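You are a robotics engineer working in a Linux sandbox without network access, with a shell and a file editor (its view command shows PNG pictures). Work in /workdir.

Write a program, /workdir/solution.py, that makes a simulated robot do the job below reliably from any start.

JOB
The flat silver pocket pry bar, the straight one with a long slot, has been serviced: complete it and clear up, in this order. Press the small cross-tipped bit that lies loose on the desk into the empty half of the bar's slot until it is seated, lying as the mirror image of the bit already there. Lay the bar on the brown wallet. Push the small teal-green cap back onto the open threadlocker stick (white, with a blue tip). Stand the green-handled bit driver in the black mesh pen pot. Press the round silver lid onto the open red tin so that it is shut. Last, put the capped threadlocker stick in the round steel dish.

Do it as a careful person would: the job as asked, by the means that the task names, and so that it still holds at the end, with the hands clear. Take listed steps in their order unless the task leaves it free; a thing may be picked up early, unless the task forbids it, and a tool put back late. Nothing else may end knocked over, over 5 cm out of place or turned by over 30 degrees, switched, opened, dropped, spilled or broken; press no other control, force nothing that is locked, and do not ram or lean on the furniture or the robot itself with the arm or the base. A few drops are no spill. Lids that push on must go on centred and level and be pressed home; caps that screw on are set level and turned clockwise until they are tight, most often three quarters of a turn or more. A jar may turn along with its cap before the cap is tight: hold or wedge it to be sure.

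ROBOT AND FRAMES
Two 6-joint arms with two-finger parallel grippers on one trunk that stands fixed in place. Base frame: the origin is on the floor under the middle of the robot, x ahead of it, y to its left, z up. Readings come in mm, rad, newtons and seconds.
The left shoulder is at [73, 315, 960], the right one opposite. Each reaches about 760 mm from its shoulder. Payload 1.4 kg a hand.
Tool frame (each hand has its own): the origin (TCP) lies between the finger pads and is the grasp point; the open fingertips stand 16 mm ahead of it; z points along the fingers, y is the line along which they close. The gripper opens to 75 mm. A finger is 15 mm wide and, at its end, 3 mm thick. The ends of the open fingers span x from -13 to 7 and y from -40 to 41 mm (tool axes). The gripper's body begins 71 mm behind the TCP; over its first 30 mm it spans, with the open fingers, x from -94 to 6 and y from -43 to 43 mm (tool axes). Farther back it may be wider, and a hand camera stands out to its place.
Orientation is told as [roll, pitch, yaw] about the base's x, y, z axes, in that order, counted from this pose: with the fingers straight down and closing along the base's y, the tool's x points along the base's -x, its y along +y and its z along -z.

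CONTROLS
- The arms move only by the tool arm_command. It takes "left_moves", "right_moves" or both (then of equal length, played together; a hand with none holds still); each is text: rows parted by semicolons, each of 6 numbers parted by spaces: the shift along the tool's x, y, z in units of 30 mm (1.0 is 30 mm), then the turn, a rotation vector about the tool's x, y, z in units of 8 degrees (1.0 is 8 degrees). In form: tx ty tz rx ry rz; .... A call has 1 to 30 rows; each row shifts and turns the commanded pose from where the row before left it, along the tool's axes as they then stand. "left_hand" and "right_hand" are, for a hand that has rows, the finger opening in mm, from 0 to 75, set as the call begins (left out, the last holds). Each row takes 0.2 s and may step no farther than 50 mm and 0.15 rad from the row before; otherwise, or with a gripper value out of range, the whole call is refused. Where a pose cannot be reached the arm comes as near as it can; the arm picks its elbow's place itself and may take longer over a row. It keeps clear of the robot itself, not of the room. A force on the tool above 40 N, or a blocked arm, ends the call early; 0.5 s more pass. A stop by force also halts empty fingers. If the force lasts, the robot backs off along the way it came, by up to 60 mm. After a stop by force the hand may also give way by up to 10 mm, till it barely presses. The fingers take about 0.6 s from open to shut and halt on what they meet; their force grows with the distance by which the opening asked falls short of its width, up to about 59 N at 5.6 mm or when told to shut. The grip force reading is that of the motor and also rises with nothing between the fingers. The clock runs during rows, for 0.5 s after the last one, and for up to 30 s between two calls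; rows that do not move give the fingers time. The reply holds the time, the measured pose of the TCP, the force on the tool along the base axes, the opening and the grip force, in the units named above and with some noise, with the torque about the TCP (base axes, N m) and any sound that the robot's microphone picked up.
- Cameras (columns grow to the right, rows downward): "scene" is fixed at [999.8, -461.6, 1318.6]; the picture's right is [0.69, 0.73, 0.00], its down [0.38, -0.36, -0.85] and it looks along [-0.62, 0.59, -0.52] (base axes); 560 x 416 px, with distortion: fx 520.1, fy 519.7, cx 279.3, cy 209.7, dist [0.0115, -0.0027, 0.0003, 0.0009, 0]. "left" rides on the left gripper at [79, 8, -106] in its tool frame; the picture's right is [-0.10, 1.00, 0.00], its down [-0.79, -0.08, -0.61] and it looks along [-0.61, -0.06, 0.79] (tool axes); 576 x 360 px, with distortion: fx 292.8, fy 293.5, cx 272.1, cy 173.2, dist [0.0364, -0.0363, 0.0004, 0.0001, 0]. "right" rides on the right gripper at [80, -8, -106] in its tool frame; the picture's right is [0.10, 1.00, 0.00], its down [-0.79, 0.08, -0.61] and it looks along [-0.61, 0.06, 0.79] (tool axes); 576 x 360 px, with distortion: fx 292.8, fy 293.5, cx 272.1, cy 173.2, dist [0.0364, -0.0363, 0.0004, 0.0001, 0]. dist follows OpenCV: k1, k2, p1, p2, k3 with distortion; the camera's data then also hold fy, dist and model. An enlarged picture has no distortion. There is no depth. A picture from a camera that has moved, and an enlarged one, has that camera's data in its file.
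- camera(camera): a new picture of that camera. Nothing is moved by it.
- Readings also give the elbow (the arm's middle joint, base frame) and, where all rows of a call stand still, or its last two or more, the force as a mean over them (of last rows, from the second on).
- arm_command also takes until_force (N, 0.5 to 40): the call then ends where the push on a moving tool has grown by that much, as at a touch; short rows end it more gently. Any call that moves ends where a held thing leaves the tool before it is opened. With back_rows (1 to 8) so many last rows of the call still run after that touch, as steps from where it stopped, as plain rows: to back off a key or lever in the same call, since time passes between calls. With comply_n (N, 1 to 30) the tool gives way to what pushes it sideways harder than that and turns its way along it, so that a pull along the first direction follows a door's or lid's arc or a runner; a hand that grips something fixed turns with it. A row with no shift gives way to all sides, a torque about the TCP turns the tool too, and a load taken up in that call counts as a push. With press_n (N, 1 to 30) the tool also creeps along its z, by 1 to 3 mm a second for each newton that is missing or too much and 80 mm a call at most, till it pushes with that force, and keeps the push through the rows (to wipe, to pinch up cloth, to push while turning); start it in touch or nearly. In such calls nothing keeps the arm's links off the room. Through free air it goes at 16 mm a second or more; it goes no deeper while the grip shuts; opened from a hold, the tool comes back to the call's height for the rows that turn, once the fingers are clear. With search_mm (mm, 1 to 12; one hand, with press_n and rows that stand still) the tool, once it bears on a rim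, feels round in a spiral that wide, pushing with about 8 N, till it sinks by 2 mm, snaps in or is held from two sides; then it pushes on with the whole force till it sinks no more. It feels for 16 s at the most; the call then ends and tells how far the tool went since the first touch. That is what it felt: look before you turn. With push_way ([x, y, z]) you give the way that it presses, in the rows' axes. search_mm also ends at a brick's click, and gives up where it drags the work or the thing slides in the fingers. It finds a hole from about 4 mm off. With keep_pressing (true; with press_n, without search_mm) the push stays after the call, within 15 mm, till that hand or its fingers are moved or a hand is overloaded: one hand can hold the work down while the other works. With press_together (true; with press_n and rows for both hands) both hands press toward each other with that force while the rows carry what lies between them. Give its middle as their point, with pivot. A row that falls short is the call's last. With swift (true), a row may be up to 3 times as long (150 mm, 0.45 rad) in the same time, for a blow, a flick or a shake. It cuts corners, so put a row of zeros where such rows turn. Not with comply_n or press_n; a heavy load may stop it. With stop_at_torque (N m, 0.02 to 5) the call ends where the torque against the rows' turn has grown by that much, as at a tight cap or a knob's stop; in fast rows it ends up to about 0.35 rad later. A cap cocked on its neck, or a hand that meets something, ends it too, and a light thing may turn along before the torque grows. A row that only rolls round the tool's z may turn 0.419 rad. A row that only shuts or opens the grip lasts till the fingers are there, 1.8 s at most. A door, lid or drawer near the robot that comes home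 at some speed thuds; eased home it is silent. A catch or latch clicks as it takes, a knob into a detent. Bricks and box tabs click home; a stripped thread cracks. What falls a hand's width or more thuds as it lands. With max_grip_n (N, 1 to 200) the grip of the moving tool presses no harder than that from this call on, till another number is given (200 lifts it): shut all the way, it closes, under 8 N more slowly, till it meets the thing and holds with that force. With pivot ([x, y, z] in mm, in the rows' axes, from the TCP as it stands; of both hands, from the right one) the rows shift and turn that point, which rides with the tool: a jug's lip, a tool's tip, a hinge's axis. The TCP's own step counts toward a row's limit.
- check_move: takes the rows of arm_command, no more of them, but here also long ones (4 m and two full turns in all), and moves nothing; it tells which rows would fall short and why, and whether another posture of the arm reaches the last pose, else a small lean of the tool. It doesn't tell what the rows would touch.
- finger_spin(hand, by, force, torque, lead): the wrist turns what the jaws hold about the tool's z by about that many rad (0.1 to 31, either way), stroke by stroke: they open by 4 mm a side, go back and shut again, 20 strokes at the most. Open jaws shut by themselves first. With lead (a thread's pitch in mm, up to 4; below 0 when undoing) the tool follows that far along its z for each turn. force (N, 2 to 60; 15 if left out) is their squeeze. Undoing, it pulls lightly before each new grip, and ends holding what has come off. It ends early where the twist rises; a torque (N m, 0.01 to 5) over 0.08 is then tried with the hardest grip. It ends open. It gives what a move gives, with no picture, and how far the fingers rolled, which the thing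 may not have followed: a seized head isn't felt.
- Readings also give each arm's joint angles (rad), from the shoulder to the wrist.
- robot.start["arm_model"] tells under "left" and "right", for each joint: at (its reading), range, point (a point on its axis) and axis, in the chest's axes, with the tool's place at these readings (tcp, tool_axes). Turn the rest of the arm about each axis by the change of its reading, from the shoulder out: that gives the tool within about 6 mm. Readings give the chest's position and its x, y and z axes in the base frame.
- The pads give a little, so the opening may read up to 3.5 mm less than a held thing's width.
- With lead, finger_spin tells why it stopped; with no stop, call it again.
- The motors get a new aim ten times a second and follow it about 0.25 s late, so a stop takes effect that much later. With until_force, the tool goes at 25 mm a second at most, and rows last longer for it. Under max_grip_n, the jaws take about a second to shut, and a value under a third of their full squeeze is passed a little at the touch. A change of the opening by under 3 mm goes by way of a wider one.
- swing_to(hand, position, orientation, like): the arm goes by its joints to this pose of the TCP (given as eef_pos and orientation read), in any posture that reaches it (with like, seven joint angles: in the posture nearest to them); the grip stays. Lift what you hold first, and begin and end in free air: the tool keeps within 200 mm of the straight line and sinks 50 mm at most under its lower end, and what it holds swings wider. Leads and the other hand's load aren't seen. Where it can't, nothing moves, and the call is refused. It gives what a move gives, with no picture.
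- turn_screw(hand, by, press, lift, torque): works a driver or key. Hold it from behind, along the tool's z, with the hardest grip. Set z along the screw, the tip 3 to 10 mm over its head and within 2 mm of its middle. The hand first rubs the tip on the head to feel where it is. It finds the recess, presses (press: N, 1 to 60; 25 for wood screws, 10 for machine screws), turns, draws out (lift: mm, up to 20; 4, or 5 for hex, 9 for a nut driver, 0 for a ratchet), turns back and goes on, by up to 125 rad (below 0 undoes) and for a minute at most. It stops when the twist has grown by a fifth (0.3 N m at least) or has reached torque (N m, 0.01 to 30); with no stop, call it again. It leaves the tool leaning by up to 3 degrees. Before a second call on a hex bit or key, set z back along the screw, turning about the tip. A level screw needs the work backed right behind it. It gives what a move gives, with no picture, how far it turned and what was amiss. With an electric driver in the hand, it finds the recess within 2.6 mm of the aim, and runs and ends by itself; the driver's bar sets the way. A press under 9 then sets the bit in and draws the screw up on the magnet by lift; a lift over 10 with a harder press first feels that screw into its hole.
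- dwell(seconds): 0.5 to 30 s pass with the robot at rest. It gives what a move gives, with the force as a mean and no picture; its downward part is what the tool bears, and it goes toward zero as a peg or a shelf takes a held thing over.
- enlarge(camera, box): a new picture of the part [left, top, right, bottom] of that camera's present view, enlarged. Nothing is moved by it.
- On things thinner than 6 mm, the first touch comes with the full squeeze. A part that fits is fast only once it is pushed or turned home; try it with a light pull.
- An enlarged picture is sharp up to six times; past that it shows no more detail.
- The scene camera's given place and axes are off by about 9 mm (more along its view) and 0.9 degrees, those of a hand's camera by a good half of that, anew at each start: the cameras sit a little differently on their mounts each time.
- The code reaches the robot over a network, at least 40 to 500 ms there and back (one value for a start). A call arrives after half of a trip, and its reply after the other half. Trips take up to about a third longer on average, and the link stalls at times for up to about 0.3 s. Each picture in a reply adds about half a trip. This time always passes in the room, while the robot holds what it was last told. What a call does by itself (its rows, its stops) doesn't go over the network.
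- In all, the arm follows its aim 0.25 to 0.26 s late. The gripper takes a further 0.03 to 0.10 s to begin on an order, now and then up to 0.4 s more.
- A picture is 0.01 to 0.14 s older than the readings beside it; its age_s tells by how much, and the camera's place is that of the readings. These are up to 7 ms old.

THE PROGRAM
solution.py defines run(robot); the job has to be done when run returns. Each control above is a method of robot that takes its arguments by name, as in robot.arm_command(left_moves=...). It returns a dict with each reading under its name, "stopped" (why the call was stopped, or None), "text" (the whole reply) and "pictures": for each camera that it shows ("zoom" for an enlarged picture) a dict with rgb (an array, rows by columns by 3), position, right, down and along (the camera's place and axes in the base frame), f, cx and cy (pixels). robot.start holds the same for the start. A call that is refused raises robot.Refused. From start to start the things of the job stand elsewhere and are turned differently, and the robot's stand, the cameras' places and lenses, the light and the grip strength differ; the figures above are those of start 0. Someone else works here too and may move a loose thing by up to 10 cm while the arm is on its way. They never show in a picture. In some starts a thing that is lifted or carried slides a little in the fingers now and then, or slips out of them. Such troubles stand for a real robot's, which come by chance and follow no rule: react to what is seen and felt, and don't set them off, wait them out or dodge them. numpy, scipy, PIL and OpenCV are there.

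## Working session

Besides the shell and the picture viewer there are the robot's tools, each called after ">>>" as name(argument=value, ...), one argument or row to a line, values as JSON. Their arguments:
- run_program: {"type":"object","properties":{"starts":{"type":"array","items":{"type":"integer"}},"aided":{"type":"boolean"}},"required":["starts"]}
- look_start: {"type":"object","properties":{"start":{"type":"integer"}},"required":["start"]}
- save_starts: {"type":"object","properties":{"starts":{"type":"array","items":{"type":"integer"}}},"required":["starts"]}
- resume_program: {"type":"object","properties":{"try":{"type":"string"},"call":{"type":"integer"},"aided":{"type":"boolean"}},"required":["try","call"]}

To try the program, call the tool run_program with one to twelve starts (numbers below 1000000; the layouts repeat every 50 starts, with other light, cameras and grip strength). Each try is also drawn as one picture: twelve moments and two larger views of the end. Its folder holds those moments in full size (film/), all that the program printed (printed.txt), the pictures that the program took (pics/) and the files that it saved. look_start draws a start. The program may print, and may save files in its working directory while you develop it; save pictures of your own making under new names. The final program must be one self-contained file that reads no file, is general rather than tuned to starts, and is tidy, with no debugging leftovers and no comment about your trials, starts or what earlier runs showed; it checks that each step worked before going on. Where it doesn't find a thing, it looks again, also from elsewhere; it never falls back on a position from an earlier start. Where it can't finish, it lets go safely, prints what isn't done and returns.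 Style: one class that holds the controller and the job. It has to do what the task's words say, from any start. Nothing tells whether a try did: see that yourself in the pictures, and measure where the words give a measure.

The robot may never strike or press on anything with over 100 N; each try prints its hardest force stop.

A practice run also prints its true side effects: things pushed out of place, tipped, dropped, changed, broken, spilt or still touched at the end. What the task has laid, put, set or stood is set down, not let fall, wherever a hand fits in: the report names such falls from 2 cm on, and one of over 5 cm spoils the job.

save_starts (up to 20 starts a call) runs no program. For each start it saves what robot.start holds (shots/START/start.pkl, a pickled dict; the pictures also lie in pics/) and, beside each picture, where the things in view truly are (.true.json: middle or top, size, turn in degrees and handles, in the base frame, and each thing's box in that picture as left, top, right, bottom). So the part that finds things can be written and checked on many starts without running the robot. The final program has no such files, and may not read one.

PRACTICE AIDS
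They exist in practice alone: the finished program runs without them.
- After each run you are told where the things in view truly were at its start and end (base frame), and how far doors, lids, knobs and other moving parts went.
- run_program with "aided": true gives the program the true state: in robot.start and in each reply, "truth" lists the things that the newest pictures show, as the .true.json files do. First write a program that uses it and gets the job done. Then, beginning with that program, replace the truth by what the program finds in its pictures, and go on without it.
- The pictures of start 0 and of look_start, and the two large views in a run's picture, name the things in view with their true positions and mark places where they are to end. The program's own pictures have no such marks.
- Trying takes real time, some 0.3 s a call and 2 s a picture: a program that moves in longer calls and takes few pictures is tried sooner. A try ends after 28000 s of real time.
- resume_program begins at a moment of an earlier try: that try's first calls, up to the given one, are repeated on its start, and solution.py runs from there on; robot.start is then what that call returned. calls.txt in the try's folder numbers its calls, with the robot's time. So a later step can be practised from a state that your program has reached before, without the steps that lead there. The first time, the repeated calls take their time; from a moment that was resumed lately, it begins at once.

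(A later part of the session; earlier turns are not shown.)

```bash
cd /workdir; cat dev/src/50_move.py dev/src/60_look.py
```

```text
    # ------------------------------------------------------------ moving

    def call(self, control, **arguments):
        reply = getattr(self.robot, control)(**arguments)
        self.readings.update(reply)
        for hand, arm in self.arm.items():
            motors = self.solve(hand, self.read_pose(hand))[0]
            arm.motors, arm.lag = motors, np.clip(arm.lag + arm.motors - motors, -PLAY, PLAY)
        self.snapped |= any(word in str(reply.get("heard")) for word in ("snap", "click"))
        return reply

    def play(self, hand, path, **options):
        """Command these joint angles one after the other, in rows that are short enough."""
        arm, rows = self.arm[hand], []
        arm.parked = False
        for goal in np.clip(path + arm.bias, *(arm.limits + [0.01, -0.01]).T):
            start = self.solve(hand, arm.aim)[0]
            way = change_from(arm.aim, self.forward(hand, goal))
            count = int(max(norm(way[:3]) / 42, norm(way[3:]) / 0.13)) + 1
            for pose in self.forward(hand, np.linspace(start, goal, count + 1)[1:]):
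                step = change_from(np.eye(4), inverse(arm.aim) @ pose) / ROW_UNITS
                rows.append(" ".join(f"{value:.5f}" for value in step))
                arm.aim = pose
        for first in range(0, len(rows), 30):
            moves = {hand + "_moves": ";".join(rows[first:first + 30])}
            try:
                reply = self.call("arm_command", **moves, **options)
                stopped = reply["stopped"] or "robot's body" in reply["text"] and "too near the trunk"
            except self.robot.Refused as refusal:
                stopped = refusal
            if stopped:
                self.halt(hand)
                raise Setback(f"the {hand} arm was stopped: {stopped}")

    def sent(self, hand):
        """The joint angles that were last asked for."""
        return self.solve(hand, self.arm[hand].aim)[0] - self.arm[hand].bias

    def lean_on(self, hand, change):
        """Joints are drawn aside by their load; every command leads them by a bias against it."""
        self.arm[hand].bias = np.clip(self.arm[hand].bias + change, -2 * DEG, 2 * DEG)

    def halt(self, hand):
        """After a call that ended early, both arms are commanded to where they are."""
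        for either, arm in self.arm.items():
            arm.aim = self.read_pose(either)
        with suppress(self.robot.Refused):
            self.call("swing_to", hand=hand, position=list(self.readings[hand + "_eef_pos"]),
                      orientation=list(self.readings[hand + "_orientation"]),
                      like=list(self.readings[hand + "_joint angles"]))

    def follow(self, hand, route, pace):
        """Go along a route of joint angles, easing in and out, and lead the joints' friction."""
        route = np.vstack([self.joints(hand), route])
        poses = self.forward(hand, route)
        legs = change_from(poses[:-1], poses[1:])
        lengths = [norm(legs[:, :3]), 300 * norm(legs[:, 3:]), 350 * abs(np.diff(route[:, 2]))]
        way = np.r_[0, np.cumsum(np.max(lengths, 0) + 1e-6)]
        count = int(way[-1] / pace) + 3
        marks = np.cumsum(np.minimum(np.minimum(np.arange(1, count + 1), np.arange(count, 0, -1)), 2.5))
        path = np.transpose([np.interp(marks / marks[-1] * way[-1], way, angles) for angles in route.T])
        lead, path = np.zeros(6), np.vstack([route[0], path])
        for row, step in zip(path[1:], np.diff(path, axis=0)):
            lead = np.clip(lead + 4 * step, -SLIDING, SLIDING)
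            row += lead
        swaying = path[-1, 2] < STRETCHED and way[-1] > 60
        self.play(hand, [*path[1:], *[path[-1]] * (9 if swaying else 1)])
        short = route[-1] - self.joints(hand)
        if abs(short).max() > 6 * DEG:
            self.halt(hand)
            raise Setback(f"the {hand} arm did not get where it was sent")
        self.lean_on(hand, 0.7 * (short - np.clip(short, -SLIDING * 0.8, SLIDING * 0.8)))

    def slide(self, hand, pose, pace=12):
        """Move the tool in a straight line."""
        start = self.tool(hand)
        poses = nudged(start, np.linspace(0, 1, 7)[1:, None] * change_from(start, pose))
        self.follow(hand, self.joints_for(hand, poses)[0], pace)

    def travel(self, hand, pose):
        """Move the tool by its joints, lifted as far as needed to pass over everything."""
        start, goal = self.joints(hand), self.joints_for(hand, pose)[0]
        best = -np.inf, None
        for lift in np.arange(0, 41, 5) * DEG:
            ends = [np.r_[q[0], max(q[1] - lift, self.arm[hand].limits[1, 0] + 0.05), q[2:]]
                    for q in (start, goal)]
            route = np.vstack([np.linspace(start, ends[0], 5)[1:], np.linspace(*ends, 25)[1:],
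                               np.linspace(ends[1], goal, 5)[1:]])
            poses = self.tool(hand, route)
            gaps = self.clearance(poses, self.body(hand))
            away = np.minimum(*(norm(poses[:, :3, 3] - end[:3, 3]) for end in (self.tool(hand), pose)))
            spare = np.min(gaps - np.minimum(0.3 * away, 25))
            best = max(best, (min(spare, 0), route), key=FIRST)
            if spare >= 0:
                break
        self.follow(hand, best[1], 30 if self.held(hand) else 38)

    def correction(self, hand, pose, within):
        """The step of as few joints as possible toward a pose, and how far off the tool is.

        Joints stick and then jump, so each one that moves adds an error of its own.
        """
        joints = self.joints(hand)
        slopes = self.jacobian(hand, joints, FINGERTIP) / within[:, None]
        miss = slopes @ (self.joints_for(hand, pose)[0] - joints)
        best = np.inf, None
        for used in np.transpose(combinations(*[[False, True]] * 6))[1:]:
            step = np.zeros(6)
            step[used] = np.linalg.lstsq(slopes[:, used], miss, rcond=1e-3)[0]
            expected = np.sum((miss - slopes @ step) ** 2) + np.sum((slopes * JUMP * used) ** 2)
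            best = min(best, (expected, step), key=FIRST)
        return best[1], norm(miss)

    def settle(self, hand, pose, across, height=1.5):
        """Jog the joints until the fingertips are within these distances of a pose."""
        arm, within = self.arm[hand], np.r_[across, across, height, np.full(3, 2.5 * DEG)]
        if self.correction(hand, pose, within)[1] < 1:
            return False
        if norm(change_from(self.tool(hand), pose)[:3]) > 6:
            self.slide(hand, pose, 8)
        for _ in range(6):
            step, miss = self.correction(hand, pose, within)
            if miss < 1:
                break
            before, sense = self.joints(hand), np.sign(step)
            goal, way = before + step, ((step > 0).astype(int), range(6))
            jog = goal + sense * arm.jog[way]
            self.play(hand, [jog, goal + sense * SLIDING * np.clip(abs(step) / STICKING, 0, 1), goal, goal])
            short = np.clip(goal - self.joints(hand), -0.5 * DEG, 0.5 * DEG)
            arm.jog[way] = np.clip(arm.jog[way] + 0.25 * short * sense, SLIDING / 2, 2 * STICKING)
            self.lean_on(hand, short * np.where(sense, 0.25, 1.2))
        return True

    def sunk(self, hand, pose):
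        """How far the fingertips are below those of a pose."""
        return (carry(pose, FINGERTIP) - carry(self.tool(hand), FINGERTIP))[0, 2]

    def relax(self, hand):
        """Take the load off the arm: command it to where it is."""
        self.play(hand, np.linspace(self.sent(hand), self.joints(hand), 4)[1:])

    def descend(self, hand, pose, beyond):
        """Come straight down through a pose, by this much at most; whether something stopped it."""
        if self.sunk(hand, pose) < -6:
            self.slide(hand, raised(pose, 1), 5)
        while (sunk := self.sunk(hand, pose)) < beyond - 1:
            goal = raised(pose, -min(sunk + 4, beyond + 1))
            step = self.correction(hand, goal, np.r_[1, 1, 0.5, np.full(3, 2 * DEG)])[0]
            goal, sense = self.joints(hand) + step, np.sign(step)
            self.play(hand, [goal - step / 2 + sense * STICKING, goal + sense * SLIDING, goal + sense * SLIDING])
            if self.snapped or self.sunk(hand, pose) < sunk + 0.7:
                return True
        return False

    def press(self, hand, pose, newtons):
        """Push straight down on what the hand touches, harder and harder, until it snaps home.

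        The soft arm presses by how far its command leads it; a long lead is only taken for a moment.
        """
        for force in np.arange(4, newtons + 1, 4):
            sunk = self.sunk(hand, pose)
            if self.snapped or sunk > 4 + force / 4:
                break
            goal = self.joints_for(hand, raised(pose, -sunk - 1))[0]
            slopes = self.jacobian(hand, goal, FINGERTIP)[:3]
            give = -slopes[2] / STIFFNESS
            forces = np.minimum(force, np.array([BRIEF_LEAD, BRIEF_LEAD, LASTING_LEAD]) / norm(slopes @ give))
            self.play(hand, goal + np.outer(forces, give))
        self.relax(hand)

    def grip(self, hand, width, **options):
        self.arm[hand].opening = width
        self.play(hand, [self.sent(hand)], **{hand + "_hand": float(width)}, **options)

    # ------------------------------------------------------------ planning

    def held(self, hand):
        return [name for name, holder in self.holder.items() if holder == hand]

    def body(self, hand):
        """Points on the hand and on what it holds."""
        return np.vstack([hand_points(self.width(hand))]
                         + [carry(self.in_parent(name), hull_points(SHAPES[name])) for name in self.held(hand)])

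    def clearance(self, poses, points, ignore=()):
        """The least distance from points that ride with each pose to the trunk, the desk and what rests there."""
        spots = carry(poses, points)
        gap = np.maximum(spots[..., 0] - TRUNK_FRONT, spots[..., 2] - TRUNK_TOP).min(1)
        if "desk" not in ignore:
            gap = np.minimum(gap, spots[..., 2].min(1) - DESK)
        for name in set(self.anchor) - set(self.holder) - set(ignore):
            form = SHAPES[name]
            local = carry(inverse(self.pose(name)), spots)
            outside = abs(local - form.middle) - form.half
            beside = norm(np.maximum(outside[..., :2], 0)) + np.minimum(outside[..., :2].max(-1), 0)
            if form.radius:
                beside = norm(local[..., :2]) - form.radius
            if name in WALLS:
                beside = np.maximum(beside, -beside - WALLS[name])
            distance = np.hypot(np.maximum(beside, 0), np.maximum(outside[..., 2], 0))
            gap = np.minimum(gap, (distance + np.minimum(np.maximum(beside, outside[..., 2]), 0)).min(1))
        return gap

    def rate(self, hand, poses, points, ignore=(), rise=15):
        """What it costs to come down to each pose: high near a limit, a thing or a mishap, else about 0."""
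        cost = np.full(len(poses), np.inf)
        room = self.solve(hand, poses @ inverse(self.tool(hand)) @ self.read_pose(hand))[1]
        near = np.flatnonzero(room > -0.15)
        if len(near):
            room = np.minimum(*(self.joints_for(hand, raised(poses[near], z), 2)[1] for z in (0, rise)))
            near, room = near[room > 0.02], room[room > 0.02]
        if len(near):
            gap = np.minimum.reduce(
                [self.clearance(raised(poses[near], z), points, (*ignore, "desk")) for z in (0, rise / 2)]
                + [self.clearance(poses[near], HOUSING)])
            cost[near] = np.where(gap > 2, (0.11 / room) ** 2 + 12 / np.maximum(gap, 2), np.inf)
        for failed in (pose for either, pose in self.mishaps if either == hand):
            cost += 2 * np.exp(-norm(change_from(failed, poses) / np.repeat([200, 0.7], 3)) ** 2)
        return cost

    # ------------------------------------------------------------ looking

    def picture(self, hand, name=None, camera=None, whole=False):
        """A view, as a rule from the hand's own camera: all of it, or enlarged on a thing."""
        camera = camera or hand
        if name is None:
            return self.as_view(hand, camera, self.call("camera", camera=camera)["pictures"][camera])
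        lens = self.lens[camera]
        here = SimpleNamespace(hand=hand, camera=camera, joints=self.joints(hand), width=self.width(hand))
        seen, slopes = self.seen_pose(name, here, self.state)
        form = self.shape_of(name, here)
        points = carry(seen, form.points if whole else form.focus)
        margin = 6 + 2 * np.sqrt(np.trace((slopes @ self.cover @ slopes.T)[:2, :2]))
        pixels = np.vstack([project(lens, points + [side, side, 0]) for side in (-margin, margin)])
        low, high = np.clip([pixels.min(0), pixels.max(0)], 0, lens.size)
        size = lens.size * np.clip(((high - low) / lens.size).max(), 1 / 6, 1)
        low = np.clip((low + high - size) / 2, 0, lens.size - size)
        box = [round(value) for value in np.r_[low, low + size]]
        return self.as_view(hand, camera, self.call("enlarge", camera=camera, box=box)["pictures"]["zoom"])

    @staticmethod
    def merit(fit, share=0.0):
        """How good a fit is; 0 if it does not convince, or covers less than this share of the outline."""
        if not fit or fit.share < share or fit.surprise > 30:
            return 0
        return (fit.score + fit.quality) * (fit.score > (0.3 if fit.expected else 0.42) and fit.quality > 0.3)

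    def track(self, name, view):
        """Fit a thing to a view, and take the result if it convinces."""
        fit = self.match(name, view)
        if self.merit(fit, 0.45):
            self.accept(fit)
        return self.merit(fit, 0.45) > 0

    def measure(self, hand, name, camera=None):
        """Measure a thing in an enlarged picture; if it fits badly, it may have shifted.

        What the hand's camera cannot see is left to the scene camera.
        """
        view, before = self.picture(hand, name, camera), self.belief()
        fit = self.match(name, view)
        if fit is None and camera is None and name not in self.holder:
            return self.measure(hand, name, "scene")
        if self.merit(fit) < 1.35:
            self.doubt(name, 3 * SLID if name in self.holder else SHIFTED)
            shifted = self.match(name, view)
            if self.merit(shifted) > max(self.merit(fit) + 0.1, SHAPES[name].sure):
                fit = shifted
        self.accept(fit if self.merit(fit) else before)
        return self.merit(fit) > 0

    def look(self, hand, name, camera=None):
        """Measure a thing that has to be about where it is believed to be."""
        if not self.measure(hand, name, camera):
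            if name not in self.holder:
                self.forget(name)
            raise Setback(f"the {name} is not where it was")

    def watch(self, hand, *names):
        """Measure things that are close together from the scene camera, as far as it shows them."""
        view = self.picture(hand, names[0], "scene")
        return all([self.track(name, view) for name in names])

    def lift(self, hand):
        """Raise a hand by its shoulder until it is above all that may stand on the desk."""
        route = self.joints(hand) - np.outer(np.arange(0, 0.5, 0.02), np.eye(6)[1])
        route = route[route[:, 1] > self.arm[hand].limits[1, 0]]
        low = np.sum(carry(self.tool(hand, route), self.body(hand))[..., 2].min(1) < HIGH)
        if low:
            self.follow(hand, route[:low + 1][-1:], 25)

    def park(self, hand):
        """Lift a hand and swing it out to its own side."""
        arm = self.arm[hand]
        if not arm.parked:
            swing = arm.at[0] + arm.axes[0, 2] * (0.6 * arm.side - heading(arm.tool[:3, 3] - arm.points[0]))
            self.lift(hand)
            self.travel(hand, self.tool(hand, np.r_[swing, arm.at[1] - 0.2, arm.at[2:]]))
            arm.parked = True

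    def use(self, hand):
        self.park(HANDS[hand == "left"])

    def overlook(self, place, aside=0.0):
        """Bring the better placed camera to look down on a place, past what its hand holds."""
        best = np.inf, None, None
        for hand, arm in self.arm.items():
            target = np.r_[place[:2], DESK]
            gazes = np.array([[-0.45, 0.38, 0.81], [-0.45, -0.38, 0.81]] if self.held(hand) else [[-0.37, 0, 0.93]])
            yaw, tilt, far, gaze = combinations(np.arange(-90, 91, 15) * DEG, np.arange(-20, 51, 5) * DEG,
                                                [1, 1.15, 1.3, 1.5], range(len(gazes)))
            axes = pointing(heading(target - arm.points[0]) + yaw, tilt)[:, :3, :3]
            camera = target - 290 * far[:, None] * (axes @ gazes[gaze, :, None])[..., 0]
            poses = frame(camera - axes @ arm.mount[:3, 3], axes)
            cost = self.rate(hand, poses, self.body(hand), rise=0) + abs(yaw - aside) + 2 * abs(tilt) + 2 * far
            cost += norm(target - arm.points[0]) / 400 + 0.2 * arm.parked
            cost[carry(poses, self.body(hand))[..., 2].min(1) < HIGH] = np.inf
            best = min(best, (cost.min(), hand, poses[cost.argmin()]), key=FIRST)
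        _, hand, pose = best
        if hand is None:
            raise Setback("a place on the desk is out of sight")
        self.use(hand)
        self.lift(hand)
        self.travel(hand, pose)
        return hand

    def survey(self, swing=0.0):
        """Pictures of the whole desk, from the hands that are empty."""
        views = []
        for hand in (hand for hand in HANDS if not self.held(hand)):
            self.use(hand)
            self.lift(hand)
            for posture in SURVEY[hand]:
                self.follow(hand, [posture + swing * np.eye(6)[0]], 38)
                if self.width(hand) > 70:
                    self.track("fingers", self.picture(hand, "fingers"))
                if self.width(hand) > 1:
                    self.grip(hand, 0)
                views.append(self.picture(hand))
        return views

    def choose(self, view, guesses, spread):
        """Fit each guess, a name and a pose, to a view, and take the best if it is sure.

        Gives the name that was taken, if any, and whether any guess fitted at all.
        """
        fits = []
        for name, pose in guesses:
            self.believe(name, pose, spread)
            fit = self.match(name, view)
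            fits.append((self.merit(fit, 0.4), name, fit))
            del self.anchor[name]
        merit, name, fit = max(fits, key=FIRST)
        if merit > SHAPES[name].sure:
            self.accept(fit)
        return name if name in self.anchor else None, merit > 0

    def confirm(self, name, pose):
        """Check a sighting from close by, if in doubt from other sides too, and which way it lies."""
        kinds = [name, "upturned bar"] if name == "bar" and name in self.taken_at else [name]
        turns = (0, np.pi) if name in ("bar", "bit", "driver") else (0,)
        guesses = [(kind, pose @ turned(Z, turn)) for kind in kinds for turn in turns]
        if name == "cap":
            guesses += [(FALLEN[name], pose @ turned(Z, turn)) for turn in AROUND]
        for aside in (0.0, 0.9, -0.9):
            hand = self.overlook(pose[:3, 3], aside)
            self.believe(name, pose)
            view = self.picture(hand, name, whole=True)
            kind, fitted = self.choose(view, guesses, LYING)
            if kind or not fitted:
                break
        if kind == "cap" and kind in self.taken_at and self.gapes(view):
            self.believe("upturned cap", self.pose(kind), LYING / 3)
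            self.forget(kind)
        return bool(kind)

    def gapes(self, view):
        """Whether the standing cap shows its hollow, which is darker than its rim."""
        seen = inverse(self.eye(view)) @ self.pose("cap")
        rings = project(view, carry(seen, np.array([ring(radius, 24) for radius in (4, 8, 8.5, 9, 9.5, 10)])))
        inside, *rim = np.median(sample(view.tones[..., 1], rings), 1)
        return inside < 0.8 * max(rim)

    def outlooks(self, name):
        """Ever wider sets of views in which to search for a thing."""
        if name in self.last_seen:
            yield [self.picture(self.overlook(self.last_seen[name], aside)) for aside in (-0.8, 0.8)]
        for swing in (0.0, 0.25, -0.25):
            yield self.survey(swing)

    def search(self, name, outlooks):
        """Find a thing, upright or fallen over, in one of these sets of views."""
        kinds = {name, FALLEN.get(name)} & set(MARKS | LATER_MARKS)
        for views in outlooks:
            found = [(score, kind, pose) for kind in kinds for score, pose in islice(self.sightings(kind, views), 3)]
            if any(self.confirm(kind, pose) for _, kind, pose in sorted(found, key=FIRST, reverse=True)[:4]):
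                return True
        return False

    def locate(self, name):
        """Know where a thing is; gives its name as it lies."""
        kinds = {kind for kind in SHAPES if name in (kind, THING[kind])}
        if not (kinds & set(self.anchor) or self.search(name, self.outlooks(name))):
            raise Setback(f"the {name} is nowhere to be seen")
        return min(kinds & set(self.anchor))

    def need(self, *names):
        """Know where these things are, and have them the right way up."""
        for name in filter(None, names):
            turns = 4 * (name in FALLEN)
            while (kind := self.locate(name)) != name:
                if not turns:
                    raise Setback(f"the {name} cannot be set right")
                self.turn_over(kind)
                turns -= 1

    def find_all(self):
        """Survey the desk. The bar, the bit and whatever is in doubt are checked from close by."""
        for hand in HANDS:
            self.lift(hand)
        views = self.survey()
        self.calibrate(views)
        for name in MARKS:
            for _, pose in islice(self.sightings(name, views), name not in ("bar", "bit")):
                self.believe(name, pose)
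                if sum(self.track(name, view) for view in views) < 2:
                    self.forget(name)
        for name in MARKS:
            if name in self.anchor:
                self.doubt(name, SHIFTED / 2)
            else:
                self.search(name, [views])
        for name in ("wallet", "tin", "dish", "pot"):
            if name in self.anchor:
                self.watch("left", name)
```

```bash
cd /workdir; cat dev/src/70_handle.py
```

```text
    # ------------------------------------------------------------ handling

    @staticmethod
    def grasps(name):
        """Tool poses in a thing's frame by which it can be picked up, and their costs."""
        grip = GRIPS[name]
        yaws = AROUND if SHAPES[name].radius else [np.pi, 0]
        yaw, spot, tilt, lean = combinations(yaws, range(len(grip.spots)), grip.tilts, grip.leans)
        spot = np.array(grip.spots, float)[spot]
        poses = pointing(yaw, tilt * DEG, lean * DEG)
        poses[:, :3, 3] = spot[:, :3] - poses[:, :3, :3] @ (FINGERTIP - grip.depth * Z)
        tips = np.vstack([finger(side, grip.opening)[0][:4] for side in (-1, 1)])
        poses[:, 2, 3] += np.maximum(grip.floor - carry(poses, tips)[..., 2].min(1), 0)
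        return poses, spot[:, 3] + (tilt ** 2 + 16 * lean ** 2) / grip.ease ** 2

    def taking(self, name, pose):
        """For each hand and grasp, the cost of taking a thing up from this pose or of leaving it there.

        An arm wavers most along its reach, so the fingers had better close across it; they
        also close across the slope of a thing that lies askew.
        """
        grip, ignore = GRIPS[name], [name, HOMES.get(name)] if pose[2, 3] > DESK + 2 else [name]
        grasps, costs = self.grasps(name)
        poses, play = pose @ grasps, grip.opening - grip.width
        costs += 100 * abs(poses - grasps)[:, 2, 1]
        return np.array([costs + self.rate(hand, poses, hand_points(grip.opening), ignore)
                         + 20 / play * abs(np.cos(heading(poses[:, :3, 1]) - heading(pose[:3, 3] - arm.points[0])))
                         for hand, arm in self.arm.items()])

    def plan(self, name):
        """What to pick up so as to bring a thing home, with which hand and grasp, and the halt at
        which to leave it: the thing, or its mate, may first have to be set in a handier place."""
        grasps, start = self.grasps(name)[0], self.belief()
        mates = {MATES.get(THING[name])} & set(self.anchor)
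        goals, goal_costs = self.goals(name)
        kinds, leans = len(grasps) // (len(AROUND) if SHAPES[name].radius else 1), len(GRIPS[name].leans)

        @cache
        def placing(hand, kind, _setting):
            squared = grasps[kind * leans + leans // 2]
            return np.min(goal_costs + self.rate_goals(HANDS[hand], name, squared, goals)) * (1 + (name in SNAPPING))

        def homeward(limit):
            cost, best = self.taking(name, self.pose(name)), (limit, None)
            setting = np.array([self.home(name), *map(self.pose, mates)]).tobytes()
            for hand, grasp in zip(*np.unravel_index(np.argsort(cost, None), cost.shape)):
                if cost[hand, grasp] >= best[0]:
                    break
                total = cost[hand, grasp] + placing(hand, grasp % kinds // leans, setting)
                best = min(best, (total, (hand, grasp)), key=FIRST)
            return best

        least, choice = homeward(np.inf)
        best = name, choice, None
        for mover in (name, *mates):
            here = self.taking(mover, self.pose(mover))
            for detour, pose in self.halts(mover):
                if detour + here.min() + 2 < least:
                    first = detour + here + self.taking(mover, pose)
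                    self.believe(mover, pose)
                    second, onward = homeward(least - first.min()) if first.min() < least else (0, None)
                    self.accept(start)
                    if onward:
                        least, best = first.min() + second, (mover, divmod(first.argmin(), first.shape[1]), pose)
                        if second < 3.5:
                            break
        mover, choice, halt = best
        if choice is None:
            self.forget(name)
            self.forget(HOMES.get(name))
            raise Setback(f"no hand can take the {name} where it belongs")
        return mover, HANDS[choice[0]], self.grasps(mover)[0][choice[1]], halt

    def halts(self, name):
        """Free poses on the desk, between a thing and the others, and the cost of going by them."""
        start, found = self.pose(name), []
        ways = [(self.pose(other) - start)[:3, 3] * [1, 1, 0] for other in self.anchor if other not in self.holder]
        for far in (30, 70, 120, 190):
            bearings = {round(heading(way) / 0.4): way / norm(way) for way in ways if norm(way) > far}
            for bearing, turn in zip(*combinations(list(bearings), np.arange(-135, 181, 45) * DEG)):
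                pose = nudged(start, np.r_[far * bearings[bearing], turn * Z])
                pose[2, 3] = DESK
                if self.clearance(pose[None], hull_points(SHAPES[name]), [name, "desk"])[0] > 25:
                    found.append((2 + far / 200 + abs(turn) / 4, pose))
        return sorted(found, key=FIRST)

    def home(self, name):
        """The pose of a thing's home; a thing that has fallen is turned over where it lies."""
        if name in HOMES:
            return self.pose(HOMES[name])
        return frame((self.taken_at[name] if name in self.holder else self.pose(name))[:3, 3])

    def rate_goals(self, hand, name, grasp, goals):
        home = HOMES.get(name)
        load = carry(inverse(grasp), hull_points(SHAPES[name]))
        poses = self.home(name) @ goals @ grasp
        ignore = [name] if home in WALLS else [name, home]
        return self.rate(hand, poses, np.vstack([hand_points(GRIPS[name].opening), load]), ignore, GRIPS[name].rise)

    def goals(self, name):
        """Poses in the frame of its home at which a thing may be let go, and their costs."""
        if name == "bit":
            roll = np.arange(-2, 3)
            return SEAT @ turned(X, roll * 4 * DEG, (0, 0, 3.2)), roll ** 2
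        if THING[name] == "bar":
            return raised(turned(Z, AROUND), 18), 0.5 * np.sin(AROUND) ** 2
        if name == "driver":
            turn, lean, way = combinations(AROUND, [0, 12 * DEG, 22 * DEG], AROUND[::3])
            upright = turned(Z, turn) @ turned(Y, np.pi / 2) @ frame([0, 0, -11.5])
            leaning = turned(Z, way) @ frame(np.outer(-58 * np.tan(lean), X)) @ turned(Y, lean) @ turned(Z, -way)
            return raised(leaning @ raised(upright, 61), 4), lean
        if name == "capped stick":
            turn, far, way = combinations(AROUND, [0, 18, 36], AROUND[::3])
            places = np.c_[far * np.cos(way), far * np.sin(way), np.full(len(far), 13.5)]
            return frame(places) @ turned(Z, turn), far / 50
        if name == "upturned cap":
            facing = heading(self.in_parent(name)[1]) - np.pi / 2 if name in self.holder else 0.0
            return turned(Z, AROUND) @ raised(turned(Y, 68 * DEG), 9.3) @ turned(Z, -facing), np.zeros(len(AROUND))
        resting = (TOPPLED | {"cap": frame(-55.6 * Z), "lid": frame(-54.5 * Z)})[name]
        return turned(Z, AROUND) @ inverse(resting), np.zeros(len(AROUND))

    def align(self, hand, pose_of, names, across, height=1.5):
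        """Look and correct in turn, until a look leaves nothing to correct."""
        self.settle(hand, pose_of(), 1.5 * across, height)
        for _ in range(3):
            for name in names:
                self.look(hand, name)
            if "cap" in names and "stick" in names:
                self.watch(hand, "stick", "cap")
            if not self.settle(hand, pose_of(), across, height):
                return
        if norm(change_from(self.tool(hand), pose_of())[:2]) > 3 * across:
            raise Setback(f"the {hand} arm does not settle")

    def feel_desk(self, hand):
        """Tell the filter that the fingertips touch the desk."""
        self.visit(hand, self.joints(hand))
        tool, slopes = self.linearise(lambda states: self.tool(hand, None, states), self.state)
        tips = carry(tool, np.vstack([finger(side, self.width(hand))[0][:4] for side in (-1, 1)]))
        tip = tips[tips[:, 2].argmin()]
        fit = self.weigh(self.state, slopes, np.r_[Z, np.cross(tip - tool[:3, 3], Z)][None],
                         DESK - tip[2:], np.array([4.0]))
        if fit.surprise < 16:
            self.accept(fit)

    def pick(self, name, hand, grasp):
        def above(height):
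            return raised(self.pose(name) @ grasp, height)

        grip = GRIPS[name]
        top = max(SHAPES[name].top - carry(grasp, FINGERTIP)[0, 2], 0)
        self.use(hand)
        self.grip(hand, grip.opening)
        self.travel(hand, above(top + 14) @ frame(-28 * Z))
        self.look(hand, name)
        self.align(hand, lambda: above(top + 8), [name], min((grip.opening - grip.width) / 7, 2), 3)
        if name == "lid" and self.lid_laid():
            self.align(hand, lambda: above(1.2), [name], 1.6, 1.0)
        elif grip.floor:
            self.align(hand, lambda: above(0), [name], 1.6, 1.6)
        else:
            self.settle(hand, above(3), 1.0)
            if self.descend(hand, above(0), 8):
                self.feel_desk(hand)
            self.relax(hand)
            self.look(hand, name)
        self.grip(hand, 0, max_grip_n=grip.force)
        if not self.spans(hand, name):
            self.grip(hand, grip.opening)
            self.doubt(name, SHIFTED)
            raise Setback(f"the {name} was not caught")
        self.take(name, hand)
        self.slide(hand, raised(self.tool(hand), 15), 6)
        if not self.spans(hand, name):
            raise Setback(f"the {name} has slipped out")

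    def take(self, name, hand):
        """From now on the thing rides with the tool, between whose fingers it has been centred."""
        pose = inverse(self.tool(hand)) @ self.pose(name)
        if not SHAPES[name].radius:
            side = np.sign(pose[1, 1])
            pose = nudged(pose, np.r_[0, 0, 0, np.cross(pose[:3, 1], side * Y)])
        middle = carry(pose, SHAPES[name].middle)[0]
        self.taken_at[name], self.holder[name] = self.pose(name), hand
        self.believe(name, nudged(pose, -middle[1] * np.eye(6)[1]), TAKEN)

    def spans(self, hand, name):
        """Whether the fingers stand as far apart as a thing is wide."""
        return -4.5 < self.width(hand) - GRIPS[name].width < 3

    def rake(self, name):
        """Draw a thing that lies too far off toward the arms, with the edges of the fingers.

        They come down behind a flat thing; beside a round one they are laid low, which reaches farther.
        """
        form, steep = SHAPES[name], np.arange(15, 51, 5) * DEG
        opening = 0 if form.radius else min(form.half[0], 55)
        ways = (AROUND, [0], np.array([-62, -52, 52, 62]) * DEG) if form.radius else (AROUND[[6, 18]], steep, [0])
        yaw, tilt, lean, far = combinations(*ways, [25, 40, 55, 70])
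        behind = frame([form.half[1] + 12, 0, 2.5 + 6 * abs(lean[0])])
        starts = turned(Z, yaw) @ behind @ pointing(0.0, tilt, lean) @ frame([-7, 0, -16 + 7 * bool(form.radius)])
        pulls = -np.c_[np.cos(yaw), np.sin(yaw), 0 * yaw]
        drawn = self.pose(name) @ frame(far[:, None] * pulls)
        ends = drawn @ frame(12 * pulls) @ starts
        costs = np.array([sum(self.rate(hand, poses, hand_points(opening), [name])
                              for poses in (self.pose(name) @ starts, ends)) / 2 for hand in HANDS])
        costs += tilt + np.minimum(*(norm(drawn[:, :3, 3] - arm.points[0]) for arm in self.arm.values())) / 5
        costs[:, self.clearance(drawn, hull_points(form), [name, "desk"]) < 6] = np.inf
        if np.isfinite(costs.min()):
            side, best = divmod(costs.argmin(), len(far))
            hand, stroke = HANDS[side], inverse(self.pose(name)) @ ends[best]
            self.use(hand)
            self.grip(hand, opening)
            self.travel(hand, raised(self.pose(name) @ starts[best], form.top + 35))
            self.look(hand, name)
            self.align(hand, lambda: raised(self.pose(name) @ starts[best], 15), [name], 2.5, 3)
            self.settle(hand, self.pose(name) @ starts[best], 3, 1.2)
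            self.slide(hand, self.pose(name) @ stroke, 5)
            self.slide(hand, raised(self.pose(name) @ frame(-6 * pulls[best]) @ stroke, 30), 8)
            self.believe(name, drawn[best])
            self.look(hand, name)

    def fetch(self, name):
        """Pick a thing up with a grasp that suits its home, if need be after setting it elsewhere."""
        for thing in {name, HOMES.get(name)} & {"bar", "upturned bar", "bit", "cap"}:
            if self.taking(thing, self.pose(thing)).min() > 8:
                self.rake(thing)
        for _ in range(3):
            mover, hand, grasp, halt = self.plan(name)
            self.pick(mover, hand, grasp)
            if halt is None:
                return
            self.put_down(mover, halt)
        raise Setback(f"no grasp of the {name} is of use")

    def hold(self, name):
        """Have a thing, and nothing else, in a hand and know how it sits there; gives the hand."""
        for other in set(self.holder) - {name}:
            self.put_down(other, self.taken_at[other])
        self.need(name, HOMES.get(name))
        if name not in self.holder:
            self.fetch(name)
        hand = self.holder[name]
        self.doubt(name, SLID)
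        if not self.measure(hand, name):
            self.put_down(name, self.taken_at[name])
            raise Setback(f"the {name} sits badly in the hand")
        return hand

    def hover(self, name):
        """Carry a held thing above its home; gives the goal."""
        hand, (goals, costs) = self.holder[name], self.goals(name)
        costs = costs + self.rate_goals(hand, name, inverse(self.in_parent(name)), goals)
        if np.isinf(costs.min()):
            self.put_down(name, self.taken_at[name])
            raise Setback(f"the {name} cannot be taken further as it is held")
        self.use(hand)
        self.travel(hand, self.tool_for(name, goals[costs.argmin()], GRIPS[name].rise))
        self.doubt(name, SLID)
        self.look(hand, name)
        return goals[costs.argmin()]

    def bring(self, name):
        """Fetch a thing, carry it above its home and measure both; gives the hand and the goal."""
        hand, goal = self.hold(name), self.hover(name)
        self.look(hand, HOMES[name])
        return hand, goal

    def tool_for(self, name, goal, height=0.0):
        """The tool's pose that holds a thing this high above its goal."""
        return raised(self.home(name) @ goal @ inverse(self.in_parent(name)), height)

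    def release(self, name, opening, rise):
        """Let go of a thing and take the fingers away from it."""
        hand, pose = self.holder[name], self.pose(name)
        self.relax(hand)
        del self.holder[name]
        self.believe(name, pose, TAKEN)
        self.grip(hand, opening)
        self.slide(hand, raised(self.tool(hand), rise), 8)

    def set_down(self, name, pose, rise):
        """Lower a held thing until it is borne, with the tool about at this pose, and let go."""
        hand = self.holder[name]
        self.settle(hand, raised(pose, 5), 2, 2)
        self.descend(hand, pose, 8)
        self.release(name, GRIPS[name].opening, rise)

    def put_down(self, name, place):
        """Set a held thing down on the desk."""
        hand = self.holder[name]
        self.use(hand)
        self.travel(hand, raised(place @ inverse(self.in_parent(name)), 35))
        self.doubt(name, SLID)
        self.measure(hand, name)
        self.set_down(name, place @ inverse(self.in_parent(name)), SHAPES[name].top + 25)
        self.believe(name, place)
        self.look(hand, name)

    def turn_over(self, name):
        """Stand a fallen thing up, or lay an upturned cap on its side, and see how it comes to rest."""
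        self.hold(name)
        goal, place = self.hover(name), self.home(name)
        self.set_down(name, self.tool_for(name, goal), SHAPES[THING[name]].top + 10)
        self.forget(name)
        self.confirm(THING[name], place)

    def offset(self, name):
        """Where a thing is, seen from its home."""
        return (inverse(self.home(name)) @ self.pose(name))[:3, 3]

    # ------------------------------------------------------------ joining

    def line_up(self, name, *heights):
        """Bring a thing close above its home, in two stages; gives the hand and the goal."""
        hand, goal = self.bring(name)
        for height, across in zip(heights, (1.2, 0.8)):
            self.align(hand, lambda: self.tool_for(name, goal, height), [name, HOMES[name]], across, 1.2)
        return hand, goal

    def push_home(self, hand, name, goal, proud):
        """Press on a thing that stands proud of its goal until it snaps home; if it sits badly, rub it over."""
        axes = self.tool(hand)[:3, :3]
        edge = FINGERTIP - 5.6 * np.clip(6 * axes[2, 0], -1, 1) * X
        self.believe(name, self.home(name) @ raised(goal, proud), PLACED)
        for count, spot in enumerate(np.array(PRESS_SPOTS[name])):
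            if count or name != "bit":
                self.grip(hand, 40)
                self.look(hand, HOMES[name])
                self.measure(hand, name)
            pose, seat = (frame(carry(where, spot)[0] - axes @ edge, axes)
                          for where in (self.pose(name), self.home(name) @ goal))
            self.touch(hand, pose)
            if not self.snapped and norm((seat - pose)[:2, 3]) > 1.5:
                seat[2, 3] = self.tool(hand)[2, 3] - 1
                self.settle(hand, seat, 0.9, 3)
            self.press(hand, seat, 24)
            self.slide(hand, raised(self.tool(hand), 25), 8)
            if self.snapped:
                return
            self.doubt(name, PLACED)
        raise Setback(f"the {name} did not snap home")

    def touch(self, hand, pose):
        """Come down on something with the shut fingertips; whether they met it."""
        self.grip(hand, 0)
        self.travel(hand, raised(pose, 12))
        self.settle(hand, raised(pose, 4), 0.9)
        return self.descend(hand, pose, 8)

    def over_tin(self):
        """Bring the better hand steeply above the tin and measure the tin.

        Gives the hand, and the pose that puts the fingertips in the hollow of the lid.
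        """
        yaw, tilt = combinations(AROUND, np.arange(0, 41, 5) * DEG)
        poses = raised(pointing(yaw, tilt) @ frame(-FINGERTIP), 56 + 5.6 * np.sin(tilt))
        costs = np.array([self.rate(hand, self.pose("tin") @ poses, hand_points(0), ["tin", "lid"], 30) + 6 * tilt
                          + norm(change_from(self.tool(hand), self.pose("tin") @ poses)[:, 3:]) + arm.parked
                          for hand, arm in self.arm.items()])
        if np.isinf(costs.min()):
            raise Setback("no hand reaches the tin")
        side, best = divmod(costs.argmin(), len(poses))
        hand = HANDS[side]
        self.use(hand)
        self.grip(hand, 75)
        self.travel(hand, raised(self.pose("tin") @ poses[best], 30))
        self.look(hand, "tin")
        return hand, self.pose("tin") @ poses[best]

    def lid_laid(self):
        return "lid" in self.anchor and "lid" not in self.holder and self.pose("lid")[2, 3] > DESK + 30

    def lid_cocked(self, hand):
        """Measure the lid on the tin. Off the middle it is cocked, and its edge is easily taken for the rim."""
        spots = [(0, 0), *((far, way) for far in (3, 6, 11) for way in AROUND[::3])]
        guesses = [("lid", self.pose("tin") @ turned(Z, way) @ frame([far, 0, 54.5]) @ turned(-Y, min(far, 6) * 0.025))
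                   for far, way in spots]
        self.believe(*guesses[0], PLACED)
        if not self.choose(self.picture(hand, "lid"), guesses, PLACED * [0.6, 0.6, 0.3, 0.6, 0.6, 0.1])[0]:
            self.believe(*guesses[0], PLACED)
        return norm(self.offset("lid")[:2]) > 3.5 or norm(self.pose("lid")[:2, 2]) > 3.5 * DEG

    def press_lid(self):
        """Press the lid that lies on the tin, unless it is cocked."""
        self.need("tin")
        hand, pose = self.over_tin()
        if not self.lid_cocked(hand):
            if not self.touch(hand, pose):
                self.forget("lid")
                raise Setback("the lid does not lie on the tin")
            self.press(hand, pose, 36)
            self.slide(hand, raised(self.tool(hand), 25), 8)
```

```bash
cd /workdir; cat dev/src/80_job.py; cat dev/stub.py; cat dev/devjob.py; cat dev/sum.sh dev/show.sh
```

```text
    # ------------------------------------------------------------ the job

    def seat_bit(self):
        if not self.snapped:
            hand, goal = self.line_up("bit", 13, 8.8)
            self.release("bit", 12, 20)
            self.push_home(hand, "bit", goal, 4.5)
        self.forget("bit")

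    def lay_bar(self):
        bar = self.locate("bar")
        hand, goal = self.bring(bar)
        self.set_down(bar, self.tool_for(bar, goal), 40)
        self.look(hand, bar)
        self.look(hand, "wallet")
        if norm(self.offset(bar) - 18 * Z) > 25:
            raise Setback("the bar does not lie on the wallet")

    def cap_stick(self):
        if not self.snapped:
            hand, goal = self.line_up("cap", 22, 15.5)
            pose = self.tool_for("cap", goal)
            self.descend(hand, pose, 3)
            if self.sunk(hand, pose) > -8.5:
                self.press(hand, pose, 24)
            if not self.snapped and self.sunk(hand, pose) < -4:
                raise Setback("the cap caught on the stick's tip")
            self.release("cap", 38, 45)
            if not self.snapped:
                self.push_home(hand, "cap", goal, 2)
        self.forget("cap")
        self.believe("capped stick", self.pose("stick"), LYING / 2)
        self.forget("stick")

    def stand_driver(self):
        """The hand's own camera loses sight of the pot, so the scene camera keeps an eye on it."""
        hand = self.hold("driver")
        self.look(self.overlook(self.pose("pot")[:3, 3]), "pot")
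        watched = self.measure(hand, "pot", "scene")
        goal = self.hover("driver")
        if watched:
            self.look(hand, "pot", "scene")
            self.measure(hand, "driver", "scene")
        self.set_down("driver", self.tool_for("driver", goal), 50)
        self.check_inside(hand, "driver", "green")

    def shut_tin(self):
        """A lid that lies on the tin and will not go in is taken off and laid on again."""
        if not self.snapped and self.lid_laid():
            self.press_lid()
        if not self.snapped:
            self.line_up("lid", 12, 4.5)
            self.release("lid", 75, 25)
            self.press_lid()
        if not self.snapped:
            raise Setback("the lid did not snap home")
        self.forget("lid")

    def put_stick(self):
        hand, goal = self.bring("capped stick")
        self.set_down("capped stick", self.tool_for("capped stick", goal), 55)
        self.check_inside(hand, "capped stick", "teal")

    def check_inside(self, hand, name, colour):
        """A thing's colour has to show in its home, or else the thing must be nowhere outside."""
        home, shown = HOMES[name], 0
        self.forget(name)
        self.park(hand)
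        if self.measure(hand, home, "scene"):
            view = self.picture(hand, camera="scene")
            room = carry(inverse(self.eye(view)) @ self.pose(home), lathe(*((SHAPES[home].radius, z) for z in (25, 110))))
            mask = cv2.fillConvexPoly(np.zeros_like(view.free), cv2.convexHull(np.int32(project(view, room))), 1)
            shown = np.sum(mask * view.cues[colour]) * (room[:, 2].mean() / view.f) ** 2
        if shown < 120 and self.search(name, islice(self.outlooks(name), 2)):
            raise Setback(f"the {name} is not in the {home}")

    def recover(self):
        """After a setback: notice what has slipped out or snapped home, and get the hands out of the way."""
        for hand in HANDS:
            for name in self.held(hand):
                if not self.spans(hand, name):
                    self.forget(name)
                elif self.snapped and name in SNAPPING:
                    self.release(name, GRIPS[name].opening, 5)
            if not self.arm[hand].parked:
                self.mishaps.append((hand, self.tool(hand)))
                self.slide(hand, raised(self.tool(hand), 20), 8)
                self.lift(hand)

    def attempt(self, step):
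        self.snapped, self.mishaps = False, []
        for _ in range(8):
            try:
                step()
                return True
            except Setback as setback:
                print(setback)
                with suppress(Setback):
                    self.recover()
        return False

    def work(self):
        steps = {"press the bit into the bar": self.seat_bit, "lay the bar on the wallet": self.lay_bar,
                 "cap the stick": self.cap_stick, "stand the driver in the pot": self.stand_driver,
                 "shut the tin": self.shut_tin, "put the stick in the dish": self.put_stick}
        self.find_all()
        for words, step in list(steps.items()):
            if not self.attempt(step):
                break
            del steps[words]
        for name in list(self.holder):
            with suppress(Setback):
                self.put_down(name, self.taken_at[name])
        for hand in HANDS:
            with suppress(Setback):
                self.park(hand)
        print("Not done: " + "; ".join(steps) if steps else "All done.")


def run(robot):
    Job(robot).work()
import sys; sys.path.insert(0,'/workdir/dev')
from devjob import *
run=runner(lambda d:d.work())
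"""dev subclass: logging"""
import sys; sys.path.insert(0,'/workdir/dev')
import importlib.util, pickle, traceback, time, os, shutil
import numpy as np, cv2
import glob
src=''.join(open(f).read() for f in sorted(glob.glob('/workdir/dev/src/*.py')))
open('job_used.py','w').write(src)
spec=importlib.util.spec_from_file_location('job',os.path.abspath('job_used.py')); job=importlib.util.module_from_spec(spec); sys.modules['job']=job; spec.loader.exec_module(job)
from job import *
np.set_printoptions(precision=2,suppress=True,linewidth=200)
NAMES={'bar':'pocket pry bar','bit':'cross bit','wallet':'wallet','cap':'threadlocker cap','stick':'threadlocker stick','driver':'magnetic bit handle','pot':'pen pot','tin':'lever-lid tin','lid':'tin lid','dish':'steel parts dish'}
class Packed:
    def __init__(s,rgb): s.data=cv2.imencode('.png',rgb)[1]
    def __reduce__(s): return (cv2.imdecode,(s.data,1))
class Dev(Job):
    def __init__(s,robot):
        s.log=[('start',{},dict(robot.start),None)]; s.out=open('out.txt','w',buffering=1); s.T={t['name']:t for t in robot.start.get('truth',[])}; s.n=0; s.last_view=None
        super().__init__(robot)
    def checkpoint(s,tag):
        d={k:v for k,v in s.__dict__.items() if k not in('robot','out','log')}; d['readings']={k:v for k,v in s.readings.items() if k!='pictures'}; d['calls']=len(s.log)-1
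        pickle.dump(d,open('ck_%s.pkl'%tag,'wb'))
    def say(s,*a): print('%3d %5.0f'%(len(s.log)-1,s.readings['clock']),*a,file=s.out)
    def call(s,control,**k):
        r=super().call(control,**k)
        for t in r.get('truth',[]): s.T[t['name']]=t
        r2=dict(r)
        if r.get('pictures'): r2['pictures']={c:p|{'rgb':Packed(p['rgb'])} for c,p in r['pictures'].items()}
        s.log.append((control,k,r2,{h:s.arm[h].aim.copy() for h in HANDS}))
        if r.get('stopped'): s.say('STOP',r['text'][:300])
        if r.get('heard'): s.say('SOUND',r['heard'])
        return r
    def true(s,n):
        t=s.T.get(NAMES[n]); return t and '[%d %d %d] %d %d'%(*t['centre'],t['yaw'],t['tilt'])
    def true_pose(s,n):
        t=s.T[NAMES[n]]; return frame([*t['centre'][:2],t['foot_top_z'][0]],spin(Z*(t['yaw']+(180 if n=='bit' else 0))*DEG))
    def match(s,name,view,*a,**k):
        f=super().match(name,view,*a,**k)
        if s.mute or s.quiet and view.f<330: return f
        if f is None: s.say('match',name,'not in view'); return f
        msg='%s sc%.2f q%.2f sh%.2f su%.0f'%(name,f.score,f.quality,f.share,f.surprise)
        e=''
        if name!='fingers':
            P=s.pose(name,f.state,view); c=carry(P,SHAPES[name].middle if name!='bar' else np.array([0,0,3.5]))[0]
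            if name=='lid': c=carry(P,np.array([0,0,3.5]))[0]
            e='est %s %.0f %.0f true %s'%(c.round(1),heading(P[:3,0])/DEG,np.arccos(min(1,P[2,2]))/DEG,s.true(name))
        if THING.get(name)=='cap' and not name.startswith('fallen') and view.camera!='scene' and name not in s.holder:
            seen=inverse(s.eye(view,f.state))@P; v=np.median(sample(view.tones[...,1],project(view,carry(seen,np.array([ring(r,24) for r in (4,8,8.5,9,9.5,10)])))),1); e+=' gape %.2f'%(v[0]/v[1:].max())
        s.say('match',view.camera[0],'f%.0f'%view.f,msg,e)
        if not hasattr(view,'im'):
            view.im=(255*(view.rgb[:,:,::-1]/255)**.7).astype(np.uint8); view.k=len(s.log)-1; view.rows=0
        p,d,_=s.outline(name,view,f.state)
        if len(p):
            for a in project(view,carry(inverse(s.eye(view,f.state))@s.pose(name,f.state,view),p)): cv2.circle(view.im,(int(a[0]*16),int(a[1]*16)),10,(0,255,0) if view.rows%2==0 else (255,0,255),-1,cv2.LINE_AA,4)
        view.rows+=1; cv2.putText(view.im,msg,(3,14+14*view.rows),0,0.42,(0,255,255),1); os.makedirs('ov',exist_ok=True); cv2.imwrite('ov/%03d.jpg'%view.k,view.im)
        return f
    def settle(s,hand,pose,*a,**k):
        n=len(s.log); e0=change_from(s.tool(hand),pose); r=super().settle(hand,pose,*a,**k); e=change_from(s.tool(hand),pose)
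        if r: s.say('settle',len(s.log)-n,'from',e0[:3].round(1),'to',e[:3].round(1),'b',(s.arm[hand].bias[1:4]/DEG).round(1))
        return r
    def play(s,hand,path,**k):
        super().play(hand,path,**k)
        if s.ref is not None: s.say('   ',(carry(s.tool(hand),FINGERTIP)-carry(s.ref,FINGERTIP))[0].round(1),'F',s.readings[hand+'_wrist_force'])
    ref=None
    def descend(s,hand,pose,*a):
        s.ref=pose; r=super().descend(hand,pose,*a); s.ref=None; s.say('descend',r); return r
    def press(s,hand,pose,*a):
        s.ref=pose; r=super().press(hand,pose,*a); s.ref=None; s.say('press',r); return r
    def plan(s,name):
        t=time.time(); m,h,g,v=super().plan(name); s.say('PLAN',m,h,'tilt %.0f'%(np.arccos(min(1,-g[2,2]))/DEG),g[:3,3].round(),'%.1fs'%(time.time()-t),'' if v is None else ('VIA',v[:2,3].round(),round(heading(v[:3,0])/DEG))); return m,h,g,v
    def rake(s,name):
        s.say('RAKE',name,s.true(name)); super().rake(name); s.say('raked',s.true(name))
    def choose(s,view,guesses,*a):
        s.mute=len(guesses)>4; m=super().choose(view,guesses,*a); s.mute=False
        n=[g[0] for g in guesses if g[0] in s.anchor][:1]
        if len(guesses)>4:
            s.say('CHOOSE',m)
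            if n: s.match(n[0],view)
        return m
    mute=False
    def lid_cocked(s,hand):
        r=super().lid_cocked(hand); s.say('CENTRE' if r else 'level',s.offset('lid').round(1),(s.pose('lid')[:2,2]/DEG).round(1),s.true('lid'),s.true('tin')); return r
    def gapes(s,view):
        r=super().gapes(view); s.say('GAPES',r,s.true('cap')); return r
    def turn_over(s,name):
        s.say('STANDUP',name,s.true(name)); super().turn_over(name)
    def outlooks(s,name):
        s.say('SEARCH',name,sys._getframe(1).f_locals.get('shown','')); return super().outlooks(name)
    def take(s,name,hand):
        s.say('TAKE',name,'width',s.width(hand),(inverse(s.tool(hand))@s.pose(name))[:3,3].round(1)); super().take(name,hand)
    def release(s,name,*a):
        h=s.holder[name]; s.say('RELEASE',name,(inverse(s.pose(HOMES[name]))@s.pose(name))[:3,3].round(1) if HOMES.get(name) in s.anchor else ''); super().release(name,*a)
    def recover(s):
        s.ref=None; s.say('SETBACK',repr(sys.exc_info()[1])); super().recover()
    def attempt(s,step):
        s.say('STEP',step.__name__); s.checkpoint(step.__name__); r=super().attempt(step); s.save(); return r
    def find_all(s):
        s.quiet=True; super().find_all(); s.quiet=False; s.say('found',list(s.anchor))
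    quiet=False
    def save(s):
        pickle.dump(s.log,open('log.pkl','wb'))
        pickle.dump({k:getattr(s,k) for k in('state','cover','anchor','holder')},open('state.pkl','wb'))
def runner(fn,cls=Dev):
    def run(robot):
        d=cls(robot)
        try: fn(d)
        except Exception as e:
            d.say(traceback.format_exc()); print('FAILED',repr(e)[:150])
        finally: d.save()
    return run
NAMES['capped stick']='threadlocker stick'
for _k,_v in THING.items(): NAMES[_k]=NAMES[_v]

def resumer(folder,tag,fn):
    """continue from a checkpoint of an earlier try (resume_program at its 'calls')"""
    def run(robot):
        d=Dev.__new__(Dev); d.__dict__.update(pickle.load(open(f'/workdir/runs/{folder}/ck_{tag}.pkl','rb')))
        old,S,C=d.part,d.state,d.cover
        d.part={h:old[h] for h in HANDS}|{n:slice(60+6*k,66+6*k) for k,n in enumerate(['scene',*SHAPES,'glance'])}
        N=d.part['glance'].stop; a=np.concatenate([np.arange(N)[d.part[n]] for n in old]); b=np.concatenate([np.arange(len(S))[old[n]] for n in old])
        d.state=np.zeros(N); d.cover=np.zeros((N,N)); d.state[a]=S[b]; d.cover[np.ix_(a,a)]=C[np.ix_(b,b)]
        d.robot=robot; d.out=open('out.txt','w',buffering=1); d.log=[None]*(d.calls+1)
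        try: fn(d)
        except Exception as e:
            d.say(traceback.format_exc()); print('FAILED',repr(e)[:150])
        finally: d.save()
    return run
#!/bin/bash
# sum.sh runprefix : one block per start
for r in /workdir/runs/$1_*; do echo "== $(basename $r) $(tail -1 $r/out.txt | cut -c1-10) $(grep -E 'All done|Not done|FAILED' $r/printed.txt | cut -c1-100)"
grep -E 'STEP|SETBACK|SEARCH|RAKE|VIA|STOP|Error|CENTRE|STANDUP' $r/out.txt | sed -E "s/^ *([0-9]+) +[0-9]+ /\1 /; s/SETBACK Setback//; s/STEP /#/; s/PLAN //; s/\(.VIA.*/VIA/; s/tilt.*s VIA/VIA/; s/the //g" | cut -c1-90 | tr '\n' ';' ; echo; done
#!/bin/bash
# show.sh run from to [pattern]
awk -v a=$2 -v b=$3 '$1>=a && $1<=b' /workdir/runs/$1/out.txt | grep -E "${4:-.}" | sed -E 's/^ *([0-9]+) +[0-9]+ /\1 /; s/match //; s/\[ +/[/g; s/ +/ /g; s/est //; s/true/T/' | cut -c1-130
```

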